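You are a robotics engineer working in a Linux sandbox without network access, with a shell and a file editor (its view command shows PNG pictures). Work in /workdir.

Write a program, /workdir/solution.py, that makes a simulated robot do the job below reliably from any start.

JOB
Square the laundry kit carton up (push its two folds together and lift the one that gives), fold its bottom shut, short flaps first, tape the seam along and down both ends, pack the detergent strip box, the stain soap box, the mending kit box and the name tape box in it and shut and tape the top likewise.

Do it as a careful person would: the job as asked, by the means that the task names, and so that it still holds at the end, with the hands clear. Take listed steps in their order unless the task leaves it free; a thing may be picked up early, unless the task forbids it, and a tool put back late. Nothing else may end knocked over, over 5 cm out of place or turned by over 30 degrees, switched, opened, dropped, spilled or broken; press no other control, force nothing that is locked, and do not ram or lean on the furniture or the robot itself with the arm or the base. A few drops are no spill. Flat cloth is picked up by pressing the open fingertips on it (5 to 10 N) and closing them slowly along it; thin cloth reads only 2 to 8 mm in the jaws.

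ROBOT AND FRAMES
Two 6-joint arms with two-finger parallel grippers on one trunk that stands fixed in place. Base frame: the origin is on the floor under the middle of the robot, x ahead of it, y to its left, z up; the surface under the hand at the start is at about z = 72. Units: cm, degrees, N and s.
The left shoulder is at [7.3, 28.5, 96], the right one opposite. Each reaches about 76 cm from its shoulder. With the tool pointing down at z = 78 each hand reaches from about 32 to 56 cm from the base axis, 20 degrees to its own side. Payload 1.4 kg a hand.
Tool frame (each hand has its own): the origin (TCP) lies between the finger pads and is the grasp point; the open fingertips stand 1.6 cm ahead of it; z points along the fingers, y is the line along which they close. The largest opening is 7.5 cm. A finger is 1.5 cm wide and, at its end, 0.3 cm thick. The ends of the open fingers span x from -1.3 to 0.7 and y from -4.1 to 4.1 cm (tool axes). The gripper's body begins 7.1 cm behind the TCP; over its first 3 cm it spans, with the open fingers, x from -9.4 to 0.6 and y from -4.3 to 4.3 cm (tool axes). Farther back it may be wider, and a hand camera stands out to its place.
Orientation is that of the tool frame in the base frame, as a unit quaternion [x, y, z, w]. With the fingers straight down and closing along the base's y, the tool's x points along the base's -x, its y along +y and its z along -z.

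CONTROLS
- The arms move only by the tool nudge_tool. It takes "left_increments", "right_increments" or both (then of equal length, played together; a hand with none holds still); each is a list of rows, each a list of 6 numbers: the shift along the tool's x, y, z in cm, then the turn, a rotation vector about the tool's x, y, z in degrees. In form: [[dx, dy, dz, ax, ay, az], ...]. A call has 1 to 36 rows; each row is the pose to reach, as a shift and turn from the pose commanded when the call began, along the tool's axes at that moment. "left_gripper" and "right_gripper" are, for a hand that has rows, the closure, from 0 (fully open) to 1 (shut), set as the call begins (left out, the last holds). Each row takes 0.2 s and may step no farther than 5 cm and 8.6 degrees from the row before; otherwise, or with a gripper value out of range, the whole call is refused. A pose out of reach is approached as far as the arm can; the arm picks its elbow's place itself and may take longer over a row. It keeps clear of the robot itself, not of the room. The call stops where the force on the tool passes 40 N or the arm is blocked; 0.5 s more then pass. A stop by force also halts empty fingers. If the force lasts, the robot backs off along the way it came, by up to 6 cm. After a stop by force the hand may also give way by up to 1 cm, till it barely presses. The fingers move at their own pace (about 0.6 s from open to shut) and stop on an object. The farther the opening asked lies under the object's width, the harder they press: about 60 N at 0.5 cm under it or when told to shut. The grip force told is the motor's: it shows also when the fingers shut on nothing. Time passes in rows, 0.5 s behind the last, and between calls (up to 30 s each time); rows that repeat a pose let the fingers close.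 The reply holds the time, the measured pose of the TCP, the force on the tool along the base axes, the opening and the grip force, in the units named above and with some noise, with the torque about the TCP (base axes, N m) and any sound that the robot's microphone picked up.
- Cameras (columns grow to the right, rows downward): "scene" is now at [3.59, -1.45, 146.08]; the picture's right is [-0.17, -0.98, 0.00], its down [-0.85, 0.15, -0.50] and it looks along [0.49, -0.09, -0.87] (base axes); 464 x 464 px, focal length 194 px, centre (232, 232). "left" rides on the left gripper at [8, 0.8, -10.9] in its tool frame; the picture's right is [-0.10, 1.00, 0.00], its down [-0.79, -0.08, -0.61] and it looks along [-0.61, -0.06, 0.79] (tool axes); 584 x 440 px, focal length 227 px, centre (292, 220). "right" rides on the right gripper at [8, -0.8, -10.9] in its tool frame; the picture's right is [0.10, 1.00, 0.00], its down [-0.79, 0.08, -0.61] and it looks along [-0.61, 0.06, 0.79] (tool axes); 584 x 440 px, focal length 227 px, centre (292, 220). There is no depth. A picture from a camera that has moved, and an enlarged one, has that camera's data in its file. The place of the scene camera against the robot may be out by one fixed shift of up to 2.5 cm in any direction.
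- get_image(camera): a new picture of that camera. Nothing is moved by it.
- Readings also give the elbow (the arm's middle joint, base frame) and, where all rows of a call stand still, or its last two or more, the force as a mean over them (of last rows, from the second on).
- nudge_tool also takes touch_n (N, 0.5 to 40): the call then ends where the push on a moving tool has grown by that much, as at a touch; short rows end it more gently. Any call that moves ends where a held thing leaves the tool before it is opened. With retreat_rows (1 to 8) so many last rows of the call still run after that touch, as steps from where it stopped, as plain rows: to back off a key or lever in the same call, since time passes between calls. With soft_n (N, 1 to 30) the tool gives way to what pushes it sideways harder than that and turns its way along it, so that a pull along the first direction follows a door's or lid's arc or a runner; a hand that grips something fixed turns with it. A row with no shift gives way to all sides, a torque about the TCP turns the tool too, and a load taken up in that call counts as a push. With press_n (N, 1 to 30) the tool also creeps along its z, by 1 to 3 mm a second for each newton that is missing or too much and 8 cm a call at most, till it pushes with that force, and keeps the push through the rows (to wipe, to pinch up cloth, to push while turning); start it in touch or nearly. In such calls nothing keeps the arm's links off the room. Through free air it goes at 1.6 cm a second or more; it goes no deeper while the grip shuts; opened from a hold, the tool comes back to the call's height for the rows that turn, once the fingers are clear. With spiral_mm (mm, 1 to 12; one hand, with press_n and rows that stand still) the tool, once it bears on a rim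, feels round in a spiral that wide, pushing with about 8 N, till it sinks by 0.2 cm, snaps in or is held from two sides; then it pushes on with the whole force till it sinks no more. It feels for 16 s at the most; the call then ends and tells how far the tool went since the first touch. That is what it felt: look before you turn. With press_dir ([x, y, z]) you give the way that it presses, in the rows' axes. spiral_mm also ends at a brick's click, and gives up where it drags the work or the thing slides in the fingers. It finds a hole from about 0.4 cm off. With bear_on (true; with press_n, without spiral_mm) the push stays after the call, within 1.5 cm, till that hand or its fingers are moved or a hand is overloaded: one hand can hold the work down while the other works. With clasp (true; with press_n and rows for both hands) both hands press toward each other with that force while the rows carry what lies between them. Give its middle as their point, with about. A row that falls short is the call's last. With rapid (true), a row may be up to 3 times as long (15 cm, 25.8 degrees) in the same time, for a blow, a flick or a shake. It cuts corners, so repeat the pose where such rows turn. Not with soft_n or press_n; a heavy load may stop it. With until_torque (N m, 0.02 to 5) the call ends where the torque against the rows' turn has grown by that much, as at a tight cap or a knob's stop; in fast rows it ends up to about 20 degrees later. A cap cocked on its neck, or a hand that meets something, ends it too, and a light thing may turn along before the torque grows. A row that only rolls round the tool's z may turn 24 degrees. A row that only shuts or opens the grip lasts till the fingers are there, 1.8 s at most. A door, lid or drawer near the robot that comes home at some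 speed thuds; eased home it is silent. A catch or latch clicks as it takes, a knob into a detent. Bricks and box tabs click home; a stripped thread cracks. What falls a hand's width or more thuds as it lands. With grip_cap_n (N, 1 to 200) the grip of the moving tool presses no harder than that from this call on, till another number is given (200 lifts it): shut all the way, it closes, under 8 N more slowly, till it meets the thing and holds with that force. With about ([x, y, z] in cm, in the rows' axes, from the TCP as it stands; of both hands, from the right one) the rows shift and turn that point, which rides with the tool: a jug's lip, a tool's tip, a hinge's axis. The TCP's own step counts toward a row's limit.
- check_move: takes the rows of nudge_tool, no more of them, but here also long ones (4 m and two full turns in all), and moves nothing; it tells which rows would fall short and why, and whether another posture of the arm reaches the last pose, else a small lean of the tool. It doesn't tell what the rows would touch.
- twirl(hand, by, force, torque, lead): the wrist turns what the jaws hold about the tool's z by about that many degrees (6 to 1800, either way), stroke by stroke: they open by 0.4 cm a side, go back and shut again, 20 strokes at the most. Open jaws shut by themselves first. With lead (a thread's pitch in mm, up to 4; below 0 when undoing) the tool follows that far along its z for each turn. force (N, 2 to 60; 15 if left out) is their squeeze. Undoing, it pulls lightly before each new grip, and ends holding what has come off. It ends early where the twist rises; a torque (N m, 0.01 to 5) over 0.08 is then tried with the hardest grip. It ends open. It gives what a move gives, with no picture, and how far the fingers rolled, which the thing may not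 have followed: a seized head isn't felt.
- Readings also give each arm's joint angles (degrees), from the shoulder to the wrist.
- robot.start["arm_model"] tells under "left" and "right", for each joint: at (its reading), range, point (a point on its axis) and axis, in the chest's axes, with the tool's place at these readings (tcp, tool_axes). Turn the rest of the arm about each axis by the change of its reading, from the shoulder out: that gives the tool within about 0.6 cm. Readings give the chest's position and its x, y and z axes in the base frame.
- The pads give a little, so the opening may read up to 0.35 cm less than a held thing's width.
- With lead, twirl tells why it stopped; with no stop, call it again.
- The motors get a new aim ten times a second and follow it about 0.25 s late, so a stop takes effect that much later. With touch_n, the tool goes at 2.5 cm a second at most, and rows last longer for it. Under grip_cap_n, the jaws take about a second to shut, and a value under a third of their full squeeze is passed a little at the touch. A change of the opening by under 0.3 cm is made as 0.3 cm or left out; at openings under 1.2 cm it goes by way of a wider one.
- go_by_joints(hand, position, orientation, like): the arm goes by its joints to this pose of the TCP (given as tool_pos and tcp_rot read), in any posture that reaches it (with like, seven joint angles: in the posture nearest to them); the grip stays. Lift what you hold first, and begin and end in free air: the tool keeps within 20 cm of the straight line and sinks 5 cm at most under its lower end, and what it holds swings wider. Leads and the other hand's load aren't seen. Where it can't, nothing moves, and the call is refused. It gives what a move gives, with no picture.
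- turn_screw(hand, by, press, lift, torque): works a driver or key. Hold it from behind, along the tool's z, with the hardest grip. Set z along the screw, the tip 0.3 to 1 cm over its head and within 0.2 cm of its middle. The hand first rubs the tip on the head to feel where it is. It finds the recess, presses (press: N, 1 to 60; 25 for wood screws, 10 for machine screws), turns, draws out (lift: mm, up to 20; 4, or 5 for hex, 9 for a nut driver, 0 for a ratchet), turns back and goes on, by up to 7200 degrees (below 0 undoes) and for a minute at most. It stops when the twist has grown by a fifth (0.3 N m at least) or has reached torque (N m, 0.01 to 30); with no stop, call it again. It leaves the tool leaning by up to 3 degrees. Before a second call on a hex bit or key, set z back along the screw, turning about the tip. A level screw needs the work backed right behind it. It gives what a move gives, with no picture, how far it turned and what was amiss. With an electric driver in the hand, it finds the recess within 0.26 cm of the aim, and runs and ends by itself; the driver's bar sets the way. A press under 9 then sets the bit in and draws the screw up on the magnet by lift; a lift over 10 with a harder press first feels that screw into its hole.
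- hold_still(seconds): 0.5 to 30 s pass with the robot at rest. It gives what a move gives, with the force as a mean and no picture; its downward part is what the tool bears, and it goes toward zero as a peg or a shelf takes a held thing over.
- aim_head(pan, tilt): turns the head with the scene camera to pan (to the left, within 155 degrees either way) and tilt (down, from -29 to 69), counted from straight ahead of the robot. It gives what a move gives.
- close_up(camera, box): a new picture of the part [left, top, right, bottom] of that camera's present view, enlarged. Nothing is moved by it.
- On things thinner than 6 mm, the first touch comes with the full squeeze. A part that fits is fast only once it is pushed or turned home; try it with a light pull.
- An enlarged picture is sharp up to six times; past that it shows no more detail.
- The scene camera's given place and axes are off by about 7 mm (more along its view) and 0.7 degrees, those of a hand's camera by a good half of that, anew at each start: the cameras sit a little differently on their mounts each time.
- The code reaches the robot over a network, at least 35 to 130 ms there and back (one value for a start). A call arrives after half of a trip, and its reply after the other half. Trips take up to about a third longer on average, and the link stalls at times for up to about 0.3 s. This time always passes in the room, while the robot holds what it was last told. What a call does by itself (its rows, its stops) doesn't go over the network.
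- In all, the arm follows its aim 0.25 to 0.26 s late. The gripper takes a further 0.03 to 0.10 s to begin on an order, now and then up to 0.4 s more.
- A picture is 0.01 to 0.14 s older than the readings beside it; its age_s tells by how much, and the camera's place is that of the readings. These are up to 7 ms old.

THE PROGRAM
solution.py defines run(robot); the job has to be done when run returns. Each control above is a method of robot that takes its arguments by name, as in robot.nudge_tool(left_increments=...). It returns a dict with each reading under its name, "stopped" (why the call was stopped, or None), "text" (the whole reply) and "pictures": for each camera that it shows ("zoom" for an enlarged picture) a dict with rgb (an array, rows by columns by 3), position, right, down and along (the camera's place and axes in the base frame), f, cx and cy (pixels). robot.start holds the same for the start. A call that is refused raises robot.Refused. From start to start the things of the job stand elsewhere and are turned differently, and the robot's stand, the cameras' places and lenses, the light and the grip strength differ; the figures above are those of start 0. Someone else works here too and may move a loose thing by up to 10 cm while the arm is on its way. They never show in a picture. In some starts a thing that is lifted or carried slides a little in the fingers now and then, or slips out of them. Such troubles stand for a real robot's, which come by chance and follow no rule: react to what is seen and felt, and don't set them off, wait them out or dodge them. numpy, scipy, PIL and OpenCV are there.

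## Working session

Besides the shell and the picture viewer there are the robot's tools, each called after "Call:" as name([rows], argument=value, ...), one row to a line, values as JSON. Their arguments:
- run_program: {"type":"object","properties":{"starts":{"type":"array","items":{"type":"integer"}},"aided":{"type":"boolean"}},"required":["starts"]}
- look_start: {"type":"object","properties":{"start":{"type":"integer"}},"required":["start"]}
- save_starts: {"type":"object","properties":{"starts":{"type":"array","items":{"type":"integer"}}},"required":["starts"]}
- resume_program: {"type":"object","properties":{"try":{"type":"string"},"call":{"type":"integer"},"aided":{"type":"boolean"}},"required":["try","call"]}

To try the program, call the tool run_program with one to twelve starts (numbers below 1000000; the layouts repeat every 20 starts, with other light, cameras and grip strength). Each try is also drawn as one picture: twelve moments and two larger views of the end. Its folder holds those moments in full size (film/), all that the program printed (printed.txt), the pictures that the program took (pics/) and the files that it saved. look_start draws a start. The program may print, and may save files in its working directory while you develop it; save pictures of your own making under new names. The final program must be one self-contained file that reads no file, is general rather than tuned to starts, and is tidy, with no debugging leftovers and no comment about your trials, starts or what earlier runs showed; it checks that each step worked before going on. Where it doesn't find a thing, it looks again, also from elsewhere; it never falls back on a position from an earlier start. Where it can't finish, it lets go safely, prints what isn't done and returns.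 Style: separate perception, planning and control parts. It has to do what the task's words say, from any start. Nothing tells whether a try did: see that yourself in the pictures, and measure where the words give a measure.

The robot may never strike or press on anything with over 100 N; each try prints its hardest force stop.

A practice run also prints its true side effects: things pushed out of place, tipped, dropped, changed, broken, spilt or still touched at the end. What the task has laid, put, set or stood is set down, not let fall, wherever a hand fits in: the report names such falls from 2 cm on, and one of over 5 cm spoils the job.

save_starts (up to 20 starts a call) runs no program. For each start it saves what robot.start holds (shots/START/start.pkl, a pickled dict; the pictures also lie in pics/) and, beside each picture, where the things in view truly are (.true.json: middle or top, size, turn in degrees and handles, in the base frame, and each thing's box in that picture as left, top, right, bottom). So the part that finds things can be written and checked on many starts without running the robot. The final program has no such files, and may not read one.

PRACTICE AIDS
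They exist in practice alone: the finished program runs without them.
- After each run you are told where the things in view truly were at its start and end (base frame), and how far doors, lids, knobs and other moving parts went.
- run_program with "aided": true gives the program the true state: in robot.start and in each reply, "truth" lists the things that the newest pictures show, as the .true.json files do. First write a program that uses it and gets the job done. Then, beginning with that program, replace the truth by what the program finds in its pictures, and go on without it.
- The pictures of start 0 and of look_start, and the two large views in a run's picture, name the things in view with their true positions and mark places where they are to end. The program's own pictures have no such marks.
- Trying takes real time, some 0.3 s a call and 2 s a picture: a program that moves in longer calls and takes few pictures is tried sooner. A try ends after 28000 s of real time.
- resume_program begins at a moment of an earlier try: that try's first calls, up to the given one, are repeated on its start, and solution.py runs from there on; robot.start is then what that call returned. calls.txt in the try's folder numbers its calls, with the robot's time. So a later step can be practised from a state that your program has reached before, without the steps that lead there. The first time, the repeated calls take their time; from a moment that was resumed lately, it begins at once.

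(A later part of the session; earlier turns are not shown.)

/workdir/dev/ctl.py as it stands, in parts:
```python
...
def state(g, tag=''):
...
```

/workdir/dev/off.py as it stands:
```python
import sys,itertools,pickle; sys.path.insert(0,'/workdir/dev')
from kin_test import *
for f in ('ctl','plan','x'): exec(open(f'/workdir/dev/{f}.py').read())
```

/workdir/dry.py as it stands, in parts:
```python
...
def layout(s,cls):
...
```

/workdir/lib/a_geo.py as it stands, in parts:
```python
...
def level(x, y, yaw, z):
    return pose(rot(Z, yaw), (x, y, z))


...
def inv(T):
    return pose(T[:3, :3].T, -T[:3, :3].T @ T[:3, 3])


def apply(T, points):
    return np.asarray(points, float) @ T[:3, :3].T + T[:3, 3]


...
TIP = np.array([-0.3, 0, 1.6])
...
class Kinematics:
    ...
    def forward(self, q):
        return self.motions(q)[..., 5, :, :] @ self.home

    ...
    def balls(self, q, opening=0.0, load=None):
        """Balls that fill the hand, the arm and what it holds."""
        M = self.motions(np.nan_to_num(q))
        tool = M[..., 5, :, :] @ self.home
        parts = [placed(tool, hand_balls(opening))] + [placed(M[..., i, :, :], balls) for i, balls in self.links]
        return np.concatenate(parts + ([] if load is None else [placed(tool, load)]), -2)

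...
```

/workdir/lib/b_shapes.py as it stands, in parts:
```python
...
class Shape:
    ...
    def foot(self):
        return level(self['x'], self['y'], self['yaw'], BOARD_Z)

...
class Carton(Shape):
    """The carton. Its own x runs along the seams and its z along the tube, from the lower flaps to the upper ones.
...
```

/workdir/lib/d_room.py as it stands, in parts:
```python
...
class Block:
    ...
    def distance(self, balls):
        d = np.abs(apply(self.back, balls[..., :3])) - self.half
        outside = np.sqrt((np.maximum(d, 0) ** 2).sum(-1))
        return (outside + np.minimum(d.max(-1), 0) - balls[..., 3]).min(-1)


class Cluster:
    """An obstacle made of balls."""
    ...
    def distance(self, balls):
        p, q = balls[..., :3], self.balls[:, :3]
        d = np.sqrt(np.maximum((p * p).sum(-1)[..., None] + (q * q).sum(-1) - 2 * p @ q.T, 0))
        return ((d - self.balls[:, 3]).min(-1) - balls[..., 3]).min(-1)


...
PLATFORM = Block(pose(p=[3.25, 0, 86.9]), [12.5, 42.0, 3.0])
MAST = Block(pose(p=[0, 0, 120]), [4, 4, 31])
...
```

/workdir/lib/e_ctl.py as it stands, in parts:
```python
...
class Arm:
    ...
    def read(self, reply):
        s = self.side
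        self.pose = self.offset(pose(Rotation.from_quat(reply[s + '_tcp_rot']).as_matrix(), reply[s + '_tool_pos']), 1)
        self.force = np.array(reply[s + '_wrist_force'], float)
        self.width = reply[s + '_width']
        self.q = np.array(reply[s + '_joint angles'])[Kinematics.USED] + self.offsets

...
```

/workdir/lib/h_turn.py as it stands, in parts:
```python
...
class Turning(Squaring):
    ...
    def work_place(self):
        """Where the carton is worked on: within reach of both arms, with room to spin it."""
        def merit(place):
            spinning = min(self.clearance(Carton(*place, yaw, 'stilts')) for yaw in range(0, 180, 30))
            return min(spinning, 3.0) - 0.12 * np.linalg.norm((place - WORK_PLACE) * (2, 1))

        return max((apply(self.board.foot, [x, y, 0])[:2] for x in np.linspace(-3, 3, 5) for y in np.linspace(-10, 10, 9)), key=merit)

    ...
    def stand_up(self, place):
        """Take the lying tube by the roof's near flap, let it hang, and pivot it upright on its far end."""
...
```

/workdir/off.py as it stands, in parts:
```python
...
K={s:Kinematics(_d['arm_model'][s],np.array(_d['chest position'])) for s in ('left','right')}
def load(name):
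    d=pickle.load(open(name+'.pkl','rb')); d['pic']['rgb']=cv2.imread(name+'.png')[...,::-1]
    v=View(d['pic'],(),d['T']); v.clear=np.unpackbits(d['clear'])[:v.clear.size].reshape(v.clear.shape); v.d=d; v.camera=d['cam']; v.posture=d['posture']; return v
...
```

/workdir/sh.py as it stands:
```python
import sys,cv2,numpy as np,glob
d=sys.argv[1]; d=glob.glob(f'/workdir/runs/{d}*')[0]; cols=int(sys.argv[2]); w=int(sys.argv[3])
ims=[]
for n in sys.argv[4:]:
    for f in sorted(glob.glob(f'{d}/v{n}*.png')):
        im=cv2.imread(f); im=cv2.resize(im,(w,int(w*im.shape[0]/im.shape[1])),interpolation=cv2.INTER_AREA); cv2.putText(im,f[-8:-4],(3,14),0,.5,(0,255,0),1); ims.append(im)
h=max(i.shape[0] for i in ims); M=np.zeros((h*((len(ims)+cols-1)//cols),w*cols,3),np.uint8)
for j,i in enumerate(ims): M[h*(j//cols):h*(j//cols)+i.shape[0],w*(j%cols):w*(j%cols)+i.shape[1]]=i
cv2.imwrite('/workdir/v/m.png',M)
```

Call:
run_program(starts=[21,33], aided=true)

```text
start 21: the program ran to its end; ended at 870 s after 400 calls; force stops 0; side effects: none; picture: runs/103_start21/film.png
truly, at the start (base frame, cm): laundry kit carton middle [29.7, -7.3, 73.1], turned -92.0 degrees; detergent strip box middle [41.5, 12.1, 74.3], turned -155.0 degrees; laundry kit carton inside top [25.2, -7.2, 80.7], turned -92.0 degrees; stain soap box middle [26.6, 25.6, 74.4], turned -90.0 degrees; mending kit box middle [29.8, 14.7, 74.0], turned -103.0 degrees; name tape box middle [19.8, 24.6, 74.1], turned 100.0 degrees; laundry kit carton left wall middle [29.8, -3.8, 73.7], turned to 2.0 degrees (shut 90.0, open 0.0); laundry kit carton left top flap middle [38.3, -4.1, 73.7], turned to 0.0 degrees (shut 90.0, open 0.0); laundry kit carton front top flap middle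 [38.6, -7.6, 73.1], turned to 0.0 degrees (shut 90.0, open 0.0); black work board middle [30.4, -15.9, 72.4], turned -92.0 degrees; laundry kit carton back wall middle [29.2, -22.3, 74.0], turned to 178.0 degrees (shut 90.0, open 0.0); laundry kit carton left bottom flap middle [21.3, -3.6, 73.7], turned to 0.0 degrees (shut 90.0, open 0.0); laundry kit carton front bottom flap middle [20.8, -7.1, 73.1], turned to 0.0 degrees (shut 90.0, open 0.0); laundry kit carton back top flap middle [38.1, -22.6, 74.0], turned to 0.0 degrees (shut 90.0, open 0.0); laundry kit carton back bottom flap middle [20.3, -22.0, 74.0], turned to 0.0 degrees (shut 90.0, open 0.0); carton leaflet middle [65.2, -17.9, 85.3], turned -86.0 degrees
truly, at the end (base frame, cm): laundry kit carton middle [40.7, -7.8, 85.5], turned 121.0 degrees; detergent strip box middle [41.6, 11.9, 74.3], turned -155.0 degrees; laundry kit carton inside top [34.2, -11.8, 90.0], turned 121.0 degrees; stain soap box middle [26.7, 25.4, 74.4], turned -90.0 degrees; mending kit box middle [29.9, 14.5, 74.0], turned -103.0 degrees; name tape box middle [19.9, 24.4, 74.1], turned 100.0 degrees; laundry kit carton back bottom flap middle [30.5, -13.2, 90.6], turned to 90.5 degrees (shut 90.0, open 0.0); laundry kit carton left bottom flap middle [38.0, -17.8, 89.5], turned to 101.1 degrees (shut 90.0, open 0.0); laundry kit carton back wall middle [27.3, -15.2, 85.5], turned to 92.6 degrees (shut 90.0, open 0.0); laundry kit carton left wall middle [39.8, -21.1, 85.5], turned to 87.4 degrees (shut 90.0, open 0.0); laundry kit carton front bottom flap middle [37.5, -9.8, 90.6], turned to 90.6 degrees (shut 90.0, open 0.0); laundry kit carton right bottom flap middle [30.1, -5.3, 89.8], turned to 96.7 degrees (shut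 90.0, open 0.0); laundry kit carton right wall middle [28.2, -1.9, 85.5], turned to 87.4 degrees (shut 90.0, open 0.0); laundry kit carton back top flap middle [27.3, -15.2, 76.7], turned to 0.2 degrees (shut 90.0, open 0.0); black work board middle [30.5, -16.0, 72.4], turned -92.0 degrees; red tape gun middle [30.0, -42.6, 75.8], turned 30.0 degrees
truly, parts that move: laundry kit carton left wall turns from 90 (shut) to 0 (open) degrees: 2 at the start, 2 to 134.6 on the way, 87.4 at the end; laundry kit carton left top flap turns from 90 (shut) to 0 (open) degrees: 0 at the start, 0 to 0 on the way, 0 at the end; laundry kit carton front top flap turns from 90 (shut) to 0 (open) degrees: 0 at the start, -1.3 to 1.8 on the way, 0.6 at the end; laundry kit carton back wall turns from 90 (shut) to 0 (open) degrees: 178 at the start, 45.4 to 178 on the way, 92.6 at the end; laundry kit carton left bottom flap turns from 90 (shut) to 0 (open) degrees: 0 at the start, 0 to 165.9 on the way, 101.1 at the end; laundry kit carton front bottom flap turns from 90 (shut) to 0 (open) degrees: 0 at the start, -35.9 to 90.9 on the way, 90.6 at the end; laundry kit carton back top flap turns from 90 (shut) to 0 (open) degrees: 0 at the start, -0.4 to 2.7 on the way, 0.2 at the end; laundry kit carton back bottom flap turns from 90 (shut) to 0 (open) degrees: 0 at the start, -41.4 to 91 on the way, 90.5 at the end
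#399 869s tape_e 34,-11,86/-60 Bb=90 Fb=91 Lw=87 | 35,-11/-58 90,90,87,90,70 rip snap
Stopped: it went wrong too often. Not done: tape the bottom; turn the carton over; pack the four boxes; fold the top shut; tape the top; put the tape

start 33: the program ran to its end; ended at 399 s after 179 calls; force stops 0; side effects: none; picture: runs/103_start33/film.png
truly, at the start (base frame, cm): laundry kit carton middle [34.1, -8.1, 73.1], turned -91.0 degrees; detergent strip box middle [50.5, 15.6, 74.3], turned 104.0 degrees; laundry kit carton inside top [29.7, -8.0, 80.7], turned -91.0 degrees; stain soap box middle [33.7, 25.9, 74.4], turned -167.0 degrees; mending kit box middle [30.7, 14.5, 74.0], turned -88.0 degrees; name tape box middle [23.3, 16.7, 74.1], turned -94.0 degrees; black work board middle [34.9, -16.6, 72.4], turned -91.0 degrees; laundry kit carton back wall middle [33.8, -23.1, 74.0], turned to 178.0 degrees (shut 90.0, open 0.0); laundry kit carton left wall middle [34.2, -4.6, 73.7], turned to 2.0 degrees (shut 90.0, open 0.0); laundry kit carton front top flap middle [43.0, -8.3, 73.1], turned to 0.0 degrees (shut 90.0, open 0.0); laundry kit carton back top flap middle [42.7, -23.3, 74.0], turned to 0.0 degrees (shut 90.0, open 0.0); laundry kit carton left top flap middle [42.7, -4.8, 73.7], turned to 0.0 degrees (shut 90.0, open 0.0); laundry kit carton front bottom flap middle [25.3, -7.9, 73.1], turned to 0.0 degrees (shut 90.0, open 0.0); laundry kit carton back bottom flap middle [24.9, -22.9, 74.0], turned to 0.0 degrees (shut 90.0, open 0.0); laundry kit carton left bottom flap middle [25.7, -4.4, 73.7], turned to 0.0 degrees (shut 90.0, open 0.0); carton leaflet middle [64.6, -16.3, 85.3], turned -90.0 degrees
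truly, at the end (base frame, cm): laundry kit carton middle [37.6, -16.1, 73.1], turned -94.0 degrees; detergent strip box middle [50.5, 15.6, 74.3], turned 104.0 degrees; stain soap box middle [33.7, 25.9, 74.4], turned -167.0 degrees; mending kit box middle [30.7, 14.5, 74.0], turned -88.0 degrees; name tape box middle [23.3, 16.7, 74.1], turned -94.0 degrees; laundry kit carton back bottom flap middle [28.8, -15.0, 88.4], turned to 0.0 degrees (shut 90.0, open 0.0); laundry kit carton right bottom flap middle [28.3, -26.4, 80.8], turned to 0.0 degrees (shut 90.0, open 0.0); laundry kit carton back wall middle [37.7, -15.7, 88.4], turned to 88.4 degrees (shut 90.0, open 0.0); laundry kit carton right wall middle [36.8, -27.1, 80.8], turned to 91.6 degrees (shut 90.0, open 0.0); laundry kit carton left bottom flap middle [30.0, -4.1, 80.8], turned to 0.0 degrees (shut 90.0, open 0.0); laundry kit carton front bottom flap middle [28.8, -15.4, 73.1], turned to 0.2 degrees (shut 90.0, open 0.0); laundry kit carton back top flap middle [46.5, -16.4, 88.4], turned to 0.0 degrees (shut 90.0, open 0.0); black work board middle [34.9, -16.6, 72.4], turned -91.0 degrees; laundry kit carton left wall middle [38.5, -4.8, 80.8], turned to 91.6 degrees (shut 90.0, open 0.0); laundry kit carton right top flap middle [45.3, -27.7, 80.8], turned to 0.0 degrees (shut 90.0, open 0.0); laundry kit carton left top flap middle [47.0, -5.4, 80.8], turned to 0.0 degrees (shut 90.0, open 0.0)
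truly, parts that move: laundry kit carton back wall turns from 90 (shut) to 0 (open) degrees: 178 at the start, 45.4 to 178 on the way, 88.4 at the end; laundry kit carton left wall turns from 90 (shut) to 0 (open) degrees: 2 at the start, 2 to 134.6 on the way, 91.6 at the end; laundry kit carton front top flap turns from 90 (shut) to 0 (open) degrees: 0 at the start, 0 to 0.4 on the way, 0.4 at the end; laundry kit carton back top flap turns from 90 (shut) to 0 (open) degrees: 0 at the start, 0 to 0 on the way, 0 at the end; laundry kit carton left top flap turns from 90 (shut) to 0 (open) degrees: 0 at the start, 0 to 0 on the way, 0 at the end; laundry kit carton front bottom flap turns from 90 (shut) to 0 (open) degrees: 0 at the start, 0 to 0.2 on the way, 0.2 at the end; laundry kit carton back bottom flap turns from 90 (shut) to 0 (open) degrees: 0 at the start, 0 to 0 on the way, 0 at the end; laundry kit carton left bottom flap turns from 90 (shut) to 0 (open) degrees: 0 at the start, 0 to 0 on the way, 0 at the end
#178 398s stand 38,-16,81/86 | 38,-16/85 91,0,0,0,0 
Stopped: the right arm is blocked. Not done: stand it on its top flaps; fold the bottom shut; tape the bottom; turn the carton over; pack the four box
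```

```bash
cd /workdir; cut -c1-190 runs/103_start21/log.txt; cut -c1-190 runs/103_start33/log.txt | head -30
```

```text
#25 70s begin | 30,-14/89 2,0,0,0,0 
#57 147s square 36,-7,81/83 Lw=92 | 37,-7/84 91,0,0,0,0 
  stand right 1.4 [  3.  50.  -1.  37. -80.] -0.1
#73 186s stand 33,-10,86/14 Bb=-10 | 33,-10/15 91,0,0,0,0 
  confirm carton 0.7 0.73 [1. 0.] 3
#137 320s <lambd 33,-10,86/-25 Bb=54 Fb=54 Lb=101 Rb=97 | 34,-9/-24 90,90,52,90,54 
  tape 34 -9 -58 3.4 [ 34. -39.  31.]
  pair -1.5 ((-60, 28, -30, 0.6), (-90, 28, -30, 0.3))
#167 L p=36.0,3.6,100.8 c=28.2,9.1,105.9 F=0,-0,1 w=7.51 R p=22.7,-19.4,95.0 c=22.7,-19.4,95.0 F=-1,-1,-1 w=7.51 Bb=54 Fb=54 Lb=101 Rb=97  STOP row 12: the arm would meet the robot's body; s
the tape does not hold the flaps; trying again
the tape does not hold the flaps; trying again
the tape does not hold the flaps; trying again
the tape does not hold the flaps; trying again
the tape does not hold the flaps; trying again
#399 869s tape_e 34,-11,86/-60 Bb=90 Fb=91 Lw=87 | 35,-11/-58 90,90,87,90,70 rip snap
Stopped: it went wrong too often. Not done: tape the bottom; turn the carton over; pack the four boxes; fold the top shut; tape the top; put the tape gun back.
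#23 57s begin | 34,-16/87 2,0,0,0,0 
#56 143s square 38,-16,81/86 Lw=92 | 38,-17/85 91,0,0,0,0 
  stand right 0.1 [ -5.5  62.   -1.   44.  -80. ] 2.0
!! limit right [ -19.  -57.  167.   49.   20. -117.]
!! limit right [ -16.  -45.  174.   24.   22. -110.]
#62 R p=23.4,-19.3,92.0 c=23.4,-19.3,92.0 F=-0,0,-0 w=4.99  STOP ow 1: the arm would meet the robot's body; short by 1.0 cm and
  fit carton 0.44 3 
  fit carton 0.48 3 
the carton has fallen back; trying again
  stand right 0.0 [ -5.5  62.   -1.   44.  -80. ] 1.9
!! limit right [ -19.  -58.  167.   51.   20. -117.]
!! limit right [ -16.  -47.  174.   25.   22. -110.]
#89 R p=23.1,-19.3,92.0 c=23.1,-19.3,92.0 F=0,0,0 w=4.99  STOP ow 1: the arm would meet the robot's body; short by 1.1 cm and
  fit carton 0.44 3 
  fit carton 0.47 3 
the carton has fallen back; trying again
  stand right -0.2 [ -5.5  50.   -1.   44.  -80. ] 1.9
!! limit right [  1. -66. 174.  19.  45. -83.]
#116 R p=23.2,-19.4,92.4 c=23.2,-19.4,92.4 F=0,0,1 w=4.99  STOP ow 1: the arm would meet the robot's body; short by 1.5 cm and
  fit carton 0.46 3 
  fit carton 0.47 3 
the carton has fallen back; trying again
  stand right -0.2 [ -5.5  50.   -1.   44.  -80. ] 1.9
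!! limit right [  1. -66. 174.  18.  45. -83.]
#142 R p=23.5,-19.4,92.2 c=23.5,-19.4,92.2 F=-1,-1,-1 w=4.99  STOP ow 1: the arm would meet the robot's body; short by 1.2 cm and
  fit carton 0.46 3 
  fit carton 0.46 3 
the carton has fallen back; trying again
  stand right -0.2 [ -5.5  50.   -1.   44.  -80. ] 1.9
#165 R p=23.1,-19.5,92.5 c=23.1,-19.5,92.5 F=-0,-0,1 w=4.99  STOP row 12: the arm would meet the robot's body; short by 0.3 cm a
```

```bash
cd /workdir; cat dry.py; python3 - <<'E'
import pickle,glob
for f in sorted(glob.glob('/workdir/runs/*/state.pkl'))[-30:]:
    s=pickle.load(open(f,'rb')); d=pickle.loads(s[min(s)])
    st=int(f.split('start')[1].split('/')[0])
    import json
    t=[x for x in json.load(open(glob.glob(f'/workdir/shots/{st%20}/pics/*scene.true.json')[0])) ] if 0 else None
    print(f[14:25],{k:round(v,1) for k,v in d['board'][2]['values'].items()})
E
python3 sh.py 103_start21 4 400 16[89] 17 18 19 20 21; ls runs/103_start21/v1[6-9]*.png runs/103_start21/v2[0-2]*.png | sed 's/.*\///' | tr '\n' ' '
```

```text
exec(open('/workdir/off.py').read())
for f in sorted(glob.glob('/workdir/lib/[g-m]_*.py')): exec(open(f).read())
def layout(s,cls):
    class R: start=pickle.load(open(f'/workdir/shots/{s}/start.pkl','rb'))
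    T={}
    for k in (s,s+20):
      for f in glob.glob(f'/workdir/shots/{k}/pics/*.true.json'):
        j=json.load(open(f)); j=j if isinstance(j,list) else j.get('things',j)
        for t in j: T[t['name']]=t
    g=cls(R); b=T['black work board']; g.board=Board(*b['centre'][:2],b['yaw']+90); g.margin=0
    g.gun=Gun(*apply(g.board.foot,[4.05,-32.05,0])[:2],g.board['yaw'])
    g.packets={n:Packet(*T[n]['centre'][:2],T[n]['yaw'],n) for n in Packet.KINDS if n in T}
    x,y,_=apply(g.board.foot,[-1,1,0]); g.carton=Carton(x,y,g.board['yaw']+90,'lying')
    return g
071_start26 {'x': np.float64(36.8), 'y': np.float64(-16.8), 'yaw': np.float64(0.2)}
072_start21 {'x': np.float64(30.7), 'y': np.float64(-15.4), 'yaw': np.float64(-1.1)}
072_start26 {'x': np.float64(36.8), 'y': np.float64(-16.8), 'yaw': np.float64(0.2)}
072_start34 {'x': np.float64(39.6), 'y': np.float64(-5.1), 'yaw': np.float64(-1.2)}
075_start21 {'x': np.float64(30.7), 'y': np.float64(-15.4), 'yaw': np.float64(-1.1)}
075_start33 {'x': np.float64(35.0), 'y': np.float64(-17.3), 'yaw': np.float64(-2.4)}
077_start21 {'x': np.float64(30.7), 'y': np.float64(-15.4), 'yaw': np.float64(-1.1)}
077_start24 {'x': np.float64(40.0), 'y': np.float64(-19.5), 'yaw': np.float64(2.3)}
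077_start37 {'x': np.float64(33.7), 'y': np.float64(-3.1), 'yaw': np.float64(0.8)}
079_start37 {'x': np.float64(33.7), 'y': np.float64(-3.1), 'yaw': np.float64(0.8)}
080_start21 {'x': np.float64(30.7), 'y': np.float64(-15.4), 'yaw': np.float64(-1.1)}
084_start37 {'x': np.float64(33.7), 'y': np.float64(-3.1), 'yaw': np.float64(0.8)}
085_start21 {'x': np.float64(30.7), 'y': np.float64(-15.4), 'yaw': np.float64(-1.1)}
086_start37 {'x': np.float64(33.7), 'y': np.float64(-3.1), 'yaw': np.float64(0.8)}
087_start37 {'x': np.float64(33.7), 'y': np.float64(-3.1), 'yaw': np.float64(0.8)}
088_start37 {'x': np.float64(33.7), 'y': np.float64(-3.1), 'yaw': np.float64(0.8)}
089_start37 {'x': np.float64(33.7), 'y': np.float64(-3.1), 'yaw': np.float64(0.8)}
090_start37 {'x': np.float64(33.7), 'y': np.float64(-3.1), 'yaw': np.float64(0.8)}
091_start37 {'x': np.float64(33.7), 'y': np.float64(-3.1), 'yaw': np.float64(0.8)}
092_start37 {'x': np.float64(33.7), 'y': np.float64(-3.1), 'yaw': np.float64(0.8)}
093_start37 {'x': np.float64(33.7), 'y': np.float64(-3.1), 'yaw': np.float64(0.8)}
094_start21 {'x': np.float64(31.0), 'y': np.float64(-7.9), 'yaw': np.float64(-0.8)}
094_start24 {'x': np.float64(40.1), 'y': np.float64(-19.7), 'yaw': np.float64(2.0)}
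095_start21 {'x': np.float64(31.0), 'y': np.float64(-7.9), 'yaw': np.float64(-0.8)}
096_start21 {'x': np.float64(31.2), 'y': np.float64(-8.9), 'yaw': np.float64(-0.7)}
096_start24 {'x': np.float64(40.0), 'y': np.float64(-19.7), 'yaw': np.float64(2.2)}
096_start33 {'x': np.float64(34.9), 'y': np.float64(-17.4), 'yaw': np.float64(-2.6)}
096_start37 {'x': np.float64(33.8), 'y': np.float64(-3.2), 'yaw': np.float64(0.7)}
103_start21 {'x': np.float64(31.1), 'y': np.float64(-9.1), 'yaw': np.float64(-0.7)}
103_start33 {'x': np.float64(35.0), 'y': np.float64(-17.5), 'yaw': np.float64(-2.5)}
v172s.png v173l.png v174r.png v176s.png v177l.png v178r.png v182r.png v183s.png v185s.png v186l.png v187r.png v210s.png v211l.png v212r.png v217s.png v218l.png v219r.png v221s.png v222l.png v223r.png v227r.png v228s.png 
```

View /workdir/v/m.png

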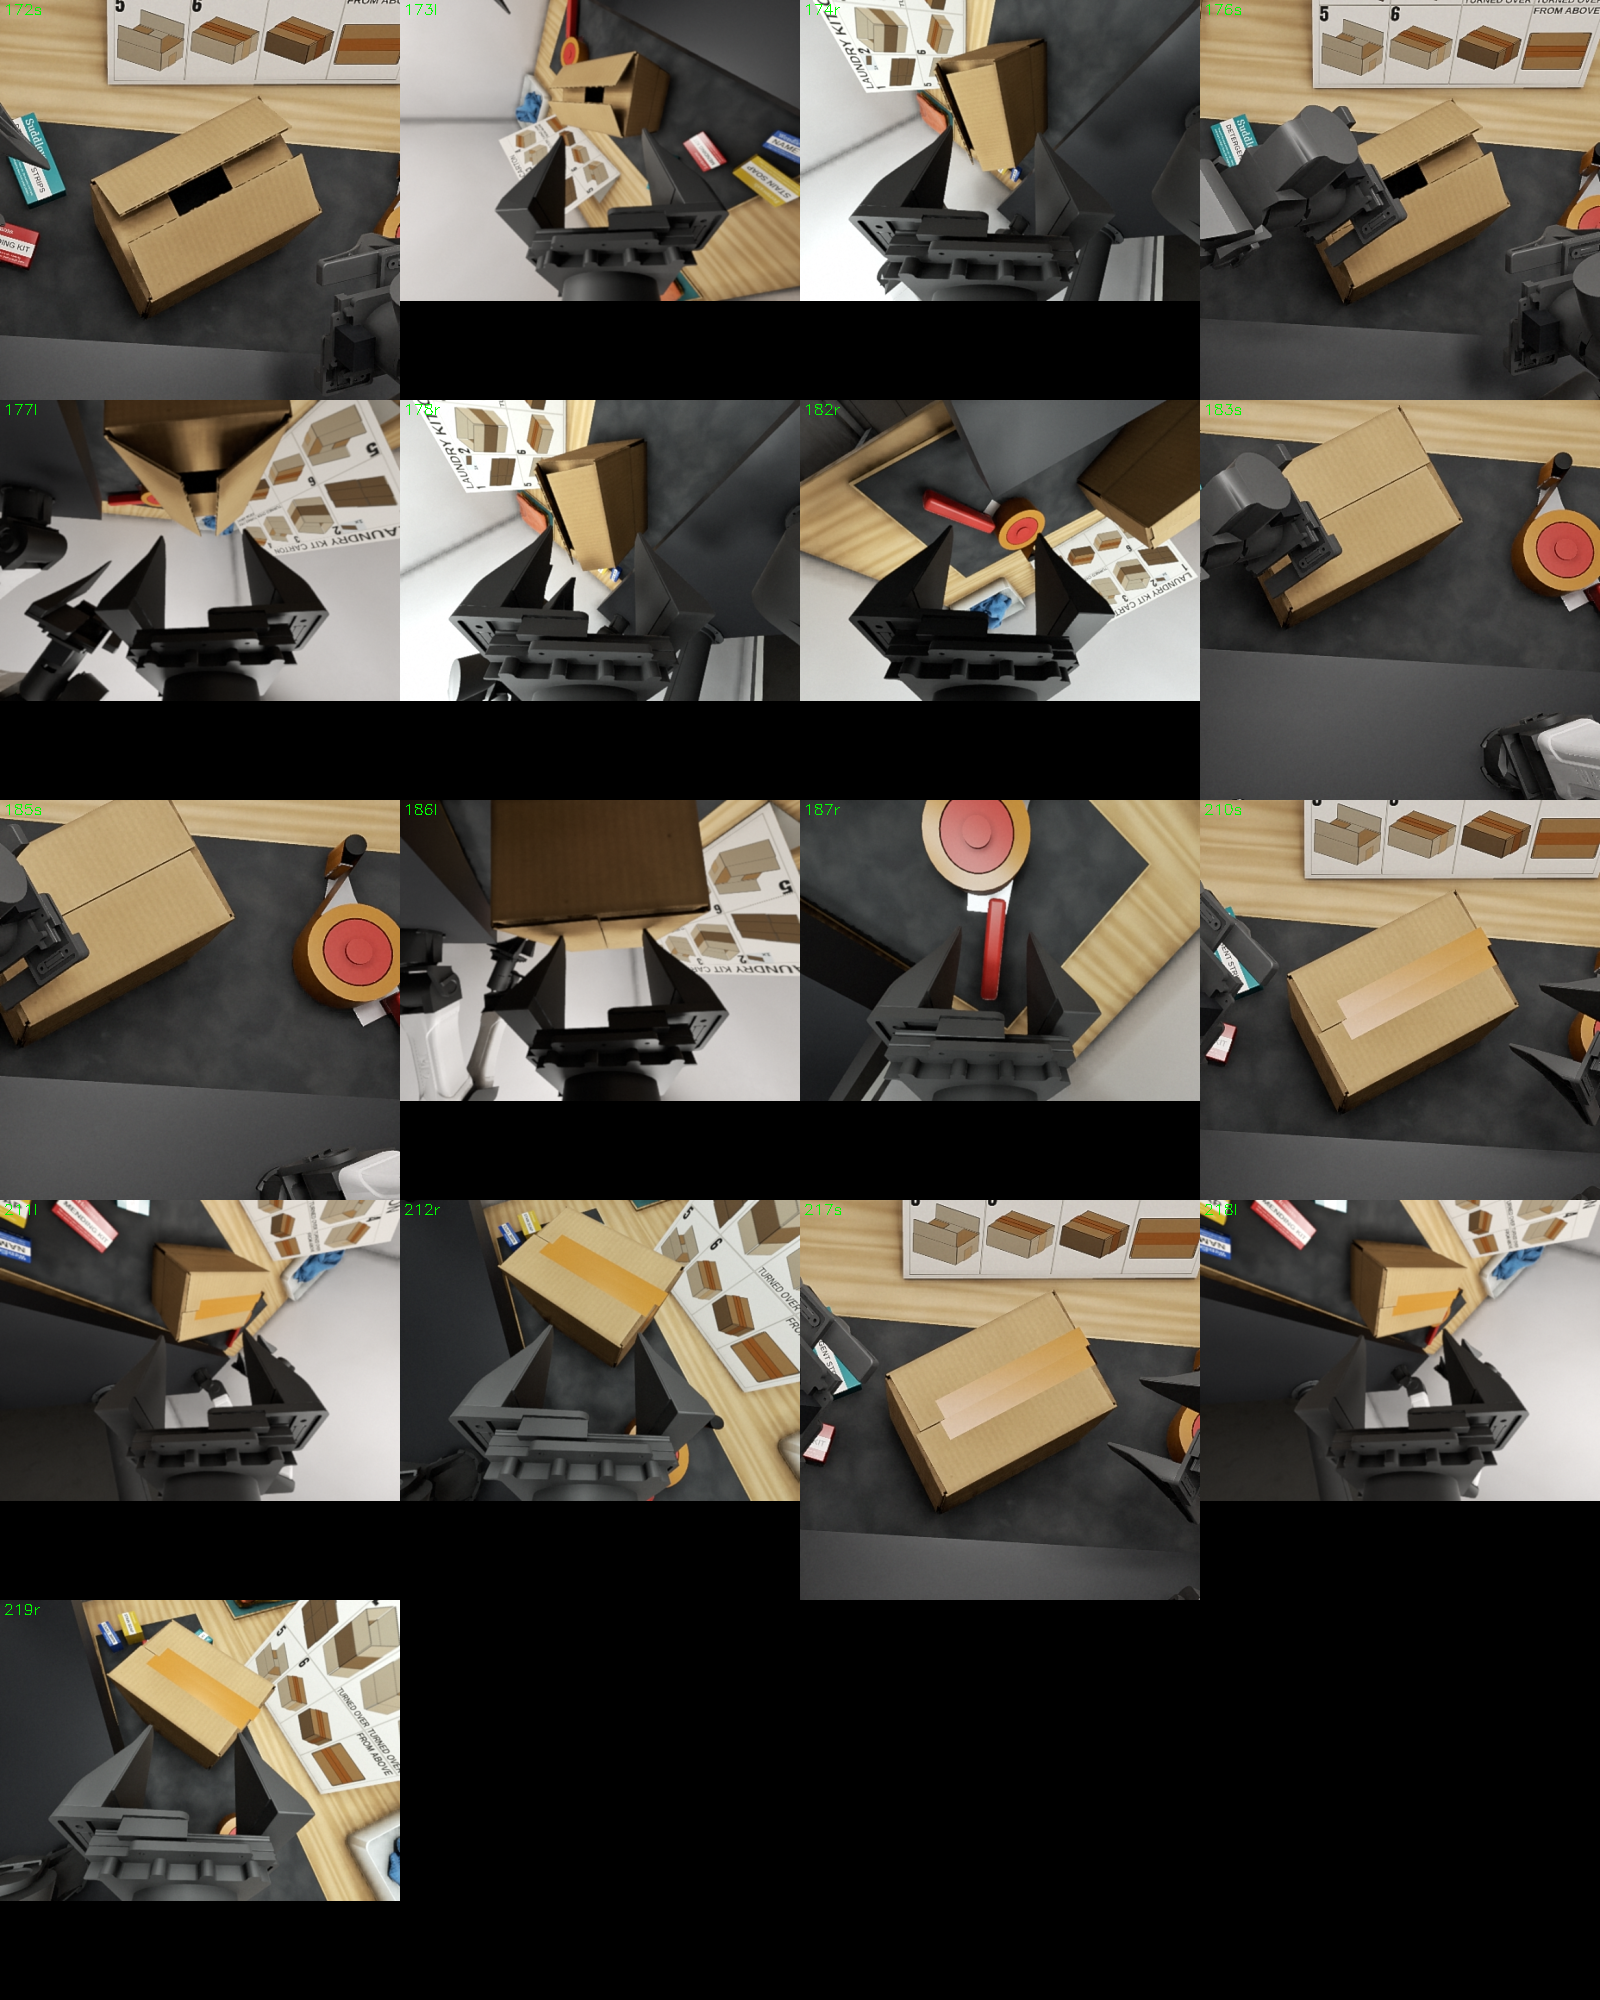

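```bash
cd /workdir; cat > t_su.py <<'E'
exec(open('dry.py').read())
class Done(Exception): pass
class G(Job):
    def make_way(s,*a,**k): raise Done
import io,contextlib
for s in (1,13,4,17):
    g=layout(s,G); p=g.work_place(); print('layout',s,'board',np.round(g.board.foot[:2,3]),'place',p.round())
    for x in (35,38,41):
        r=[]
        for dy in (-1,3,7,11):
            y=g.board['y']+dy
            g.carton=Carton(x,y,90,'lying'); f=io.StringIO()
            with contextlib.redirect_stdout(f):
                try: g.stand_up(p)
                except (Done,Failed): pass
            w=f.getvalue().replace('[',' ').replace(']',' ').split(); r.append(f'y{y:.0f}:{w[1][0]}{w[2]}/{w[-1]}({float(w[3]):.0f},{float(w[4]):.0f},{float(w[-2]):.0f})')
        print(' ',x,' '.join(r))
for s in range(20):
    T={}
    for k in (s,s+20):
      for f in glob.glob(f'/workdir/shots/{k}/pics/*.true.json'):
        j=json.load(open(f)); j=j if isinstance(j,list) else j.get('things',j)
        for t in j: T[t['name']]=t
    b=T['black work board']; c=T.get('laundry kit carton')
    if c: 
        F=level(*c['centre'][:2],c['yaw']+90,0); print(s,np.round(b['centre'][:2]),round(b['yaw']+90),apply(inv(level(*b['centre'][:2],b['yaw']+90,0)),apply(F,[0,-7.5,0]))[:2].round(1),end='; ')
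E
python3 t_su.py; sed -n '/^def search/,/^def scan/p' lib/c_see.py
```

```text
layout 1 board [ 30. -16.] place [34. -9.]
  35 y-17:r-0.2/-0.9(-3,50,-80) y-13:r-1.1/0.2(-3,62,-90) y-9:r0.8/-0.9(3,50,-80) y-5:r0.8/0.2(3,62,-90)
  38 y-17:r0.3/-1.2(-3,50,-80) y-13:r0.5/-1.1(-6,62,-80) y-9:r1.0/-0.9(3,50,-80) y-5:r1.0/-0.8(-0,50,-80)
  41 y-17:r1.1/-4.1(-3,50,-72) y-13:r1.3/-3.9(3,50,-72) y-9:r2.1/-3.8(3,50,-72) y-5:r3.3/-3.7(3,50,-72)
layout 13 board [ 35. -17.] place [37. -9.]
  35 y-18:r0.0/0.5(-3,50,-80) y-14:r-0.9/1.1(-3,62,-90) y-10:r0.5/0.5(3,50,-80) y-6:r0.8/0.5(-0,50,-80)
  38 y-18:r0.4/1.6(-3,50,-80) y-14:r0.9/2.7(-6,62,-90) y-10:r1.2/1.6(3,50,-80) y-6:r1.5/1.6(-0,50,-80)
  41 y-18:r1.2/0.4(-3,50,-80) y-14:r1.7/0.5(-6,62,-80) y-10:r2.0/0.6(3,50,-72) y-6:r3.0/0.6(3,50,-72)
layout 4 board [ 41. -20.] place [ 37. -10.]
  35 y-20:r-0.0/0.8(-0,50,-80) y-16:r-0.4/0.8(-3,50,-80) y-12:r-0.2/0.8(3,50,-80) y-8:r0.9/0.8(3,50,-80)
  38 y-20:r0.4/2.1(-0,50,-80) y-16:r0.9/2.1(-6,50,-80) y-12:r0.5/2.0(3,50,-80) y-8:r1.5/0.0(3,50,-80)
  41 y-20:r1.2/2.4(-0,50,-80) y-16:r1.7/1.7(-3,62,-80) y-12:r1.4/1.5(3,50,-72) y-8:r2.2/0.0(3,50,-72)
layout 17 board [35. -3.] place [36. -8.]
  35 y-4:r0.9/0.5(-0,50,-80) y0:r0.8/1.1(-0,62,-90) y4:r0.8/1.1(-3,62,-90) y8:r0.8/1.1(-3,62,-90)
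  38 y-4:r1.1/1.5(-0,50,-80) y0:r1.4/2.4(-0,62,-90) y4:r2.1/1.5(-3,62,-80) y8:r2.4/-0.1(-3,50,-72)
  41 y-4:r3.6/0.4(3,50,-72) y0:r3.9/0.3(-0,50,-72) y4:r4.0/0.2(-0,50,-72) y8:r4.0/0.0(-0,50,-72)
0 [ 29. -28.] -47 [-1.  1.]; 1 [ 30. -16.] -2 [-1.   1.1]; 2 [ 36. -11.] 0 [-0.9  1. ]; 3 [ 39. -16.] 0 [-0.9  1. ]; 4 [ 41. -20.] 3 [-1.  1.]; 5 [ 41. -19.] 2 [-1.  1.]; 6 [ 36. -18.] -1 [-0.9  1. ]; 7 [ 36. -12.] -2 [-1.1  1.1]; 8 [ 42. -16.] -2 [-1.  1.]; 11 [ 36. -17.] 1 [-1.  1.]; 12 [ 36. -18.] 0 [-1.  1.]; 13 [ 35. -17.] -1 [-0.9  1. ]; 14 [41. -5.] 0 [-1.  1.]; 15 [ 36. -15.] 0 [-1.  1.]; 16 [ 37. -17.] 2 [4.2 4. ]; 17 [35. -3.] 1 [-1.1  1. ]; 18 [40. -6.] -1 [-0.9  1. ]; 19 [35. -2.] -2 [-0.9  1. ]; def search(shape, views, span, turn, step, within=None, others=(), keep=1):
    """The likeliest places for a shape within `span` cm (along its own x and y) and `turn` degrees of where it is."""
    axes = [np.linspace(-s, s, 2 * math.ceil(s / step) + 1) for s in np.broadcast_to(span, 2)]
    shifts = np.stack([*np.meshgrid(*axes), np.zeros((len(axes[1]), len(axes[0])))], -1).reshape(-1, 3) @ shape.foot[:3, :3].T
    radius = np.linalg.norm(shape.bounds()[1][:2])
    yaws = shape['yaw'] + np.linspace(-turn, turn, 2 * math.ceil(math.radians(turn) * radius / step / 1.5) + 1)
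    merit = []
    for yaw in yaws:
        total, count = agreement(shape.changed(yaw=yaw), views, within or 0.7 * step, shifts, others, 2.0)
        merit.append(total - 0.35 * count)
    merit, found = np.array(merit), []
    for _ in range(keep):
        i, j = np.unravel_index(np.argmax(merit), merit.shape)
        found.append(shape.changed(x=shape['x'] + shifts[j, 0], y=shape['y'] + shifts[j, 1], yaw=yaws[i]))
        near = np.hypot(np.radians(yaws - yaws[i])[:, None] * radius / 1.5, np.linalg.norm(shifts - shifts[j], axis=1))
        merit[near < 2.5 * step] = -np.inf
    return found


def corrected(T, error):
    """A camera's pose after a shift and a turn, both along the base's axes."""
    return pose(spun(error[3:]) @ T[:3, :3], T[:3, 3] + error[:3])


def refine(shapes, doubts, views, reaches=(8, 6, 4, 3, 2), others=(), common=(), errors=None):
    """Fit shapes to the edges in the views, each camera giving way within its doubt.

    `doubts` names each shape's free parameters with their spreads. `common` holds the spreads of errors that act on
    the cameras through their `coupling`. Returns the shapes, those errors and each camera's whole error."""
    free = [(i, name, spread) for i, doubt in enumerate(doubts) for name, spread in doubt.items()]
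    spreads = np.concatenate([[spread for *_, spread in free], common] + [view.doubt for view in views])
    shared, n = slice(len(free), len(free) + len(common)), len(spreads)
    maps = np.zeros((len(views), 6, n))
    for v, view in enumerate(views):
        maps[v, :, shared.stop + 6 * v:shared.stop + 6 * v + 6] = np.eye(6)
        if len(common):
            maps[v, :, shared] = view.coupling
    change, given = np.zeros(n), [view.T for view in views]
    if errors is not None:
        change[shared.stop:] = np.ravel(errors)

    def moved():
        now = [shape.changed() for shape in shapes]
        for (i, name, _), amount in zip(free, change):
            now[i].values[name] += amount
        return now

    for reach in reaches:
        now = moved()
        nudged = [now[i].changed(**{name: now[i][name] + 0.05}).parts()[0] for i, name, _ in free]
        rows, offsets, weights = [np.zeros((0, n))], [[]], [[]]
        for view, T, to_camera in zip(views, given, maps):
            view.T = corrected(T, to_camera @ change)
            for i, shape in enumerate(now):
                line = Outline(shape, view, [*now[:i], *now[i + 1:], *others])
                if not len(line.points):
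                    continue

                def slope(points):
                    return ((view.project(points) - line.pixels) * line.normals).sum(-1) / 0.05

                turns = np.cross(math.radians(0.05) * np.eye(3)[:, None], line.points - view.T[:3, 3])
                J = np.vstack([slope(line.points - 0.05 * np.eye(3)[:, None]), slope(line.points - turns)]).T @ to_camera
                for k in range(len(free)):
                    if free[k][0] == i:
                        J[:, k] = slope(Outline.on(nudged[k], line.edge))
                offset, clear = view.edges(line.pixels, line.normals, reach)
                own = view.look_up(view.colour(shape.COLOURS), line.pixels + line.normals * (offset[:, None] - 2.5))
                rows.append(J)
                offsets.append(offset)
                weights.append(clear * (0.15 + 0.85 * own))
            view.T = T
        J, offset, weight, step = np.vstack(rows), np.concatenate(offsets), np.concatenate(weights), np.zeros(n)
        for scale in (1.0, 0.6, 0.35, 0.3):
            width = max(scale * reach, 0.8)
            w = weight / (1 + ((offset - J @ step) / width) ** 2) ** 2 / (2 + width * width)
            step = np.linalg.solve((J.T * w) @ J + np.diag(spreads ** -2.0), (J.T * w) @ offset - change / spreads ** 2)
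        change += step
    return moved(), change[shared], maps @ change


def scan(shape, name, values, views, parts=None):
```

```bash
cd /workdir; cat > t.py <<'E'
exec(open('dry.py').read())
k=K['right']; print(k.range.T, k.base, k.shoulder)
for q in ([-19,-57,167,49,22,-117],[-16,-45,174,24,22,-110],[1,-66,174,19,45,-83],[0,-56,174,13,41,-88]):
    b=k.balls(np.array(q,float),5.0); T=k.forward(np.array(q,float))
    d=np.array([PLATFORM.distance(x[None]) for x in b]); 
    sh=np.array([[*k.base,92,5],[*k.base,96,5]]); e=np.array([Cluster(sh).distance(x[None]) for x in b[:27]]); u=np.array([Cluster(b[-1:]).distance(x[None]) for x in b[:25]])
    print(apply(T,TIP).round(1),'plat',d.argmin(),d.min().round(1),'base',e.argmin(),e.min().round(1),'upper',u.argmin(),u.min().round(1), 'mast',MAST.distance(b).round(1), 'elbow',b[-2].round(0))
E
python3 t.py; python3 sh.py 103_start33 3 500 059 060 061; ls runs/103_start33/film; sed -n 57,70p runs/103_start33/calls.txt | tr '\n' ';'
```

```text
[[-148.   -88.    37.5  -88.     2.  -118. ]
 [ 173.   118.   175.    88.   178.   118. ]] [  5.98 -30.01] [ 2.01 96.  ]
[ 23.3 -19.5  91.8] plat 12 1.3 base 19 0.4 upper 24 7.6 mast 14.3 elbow [-13. -23. 110.   7.]
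[ 25.1 -19.4  88.7] plat 8 0.7 base 19 1.0 upper 24 7.0 mast 15.1 elbow [-10. -25. 115.   7.]
[ 27.1 -19.6  90.5] plat 12 2.9 base 25 0.4 upper 24 7.1 mast 18.5 elbow [-16. -30. 107.   7.]
[ 27.4 -18.9  89.7] plat 8 2.9 base 25 0.7 upper 24 7.1 mast 18.9 elbow [-14. -30. 111.   7.]
00_0s.png
01_25s.png
02_57s.png
03_77s.png
04_95s.png
05_116s.png
06_151s.png
07_180s.png
08_224s.png
09_282s.png
10_339s.png
11_399s.png
57 151.3 s nudge_tool;58 155.1 s nudge_tool;59 155.2 s close_up;60 155.3 s get_image;61 156.3 s nudge_tool;62 157.5 s hold_still;63 160.5 s nudge_tool;64 166.9 s nudge_tool;65 170.4 s nudge_tool;66 176.8 s nudge_tool;67 178.4 s nudge_tool;68 180.2 s nudge_tool;69 181.6 s nudge_tool;70 182.5 s go_by_joints;
```

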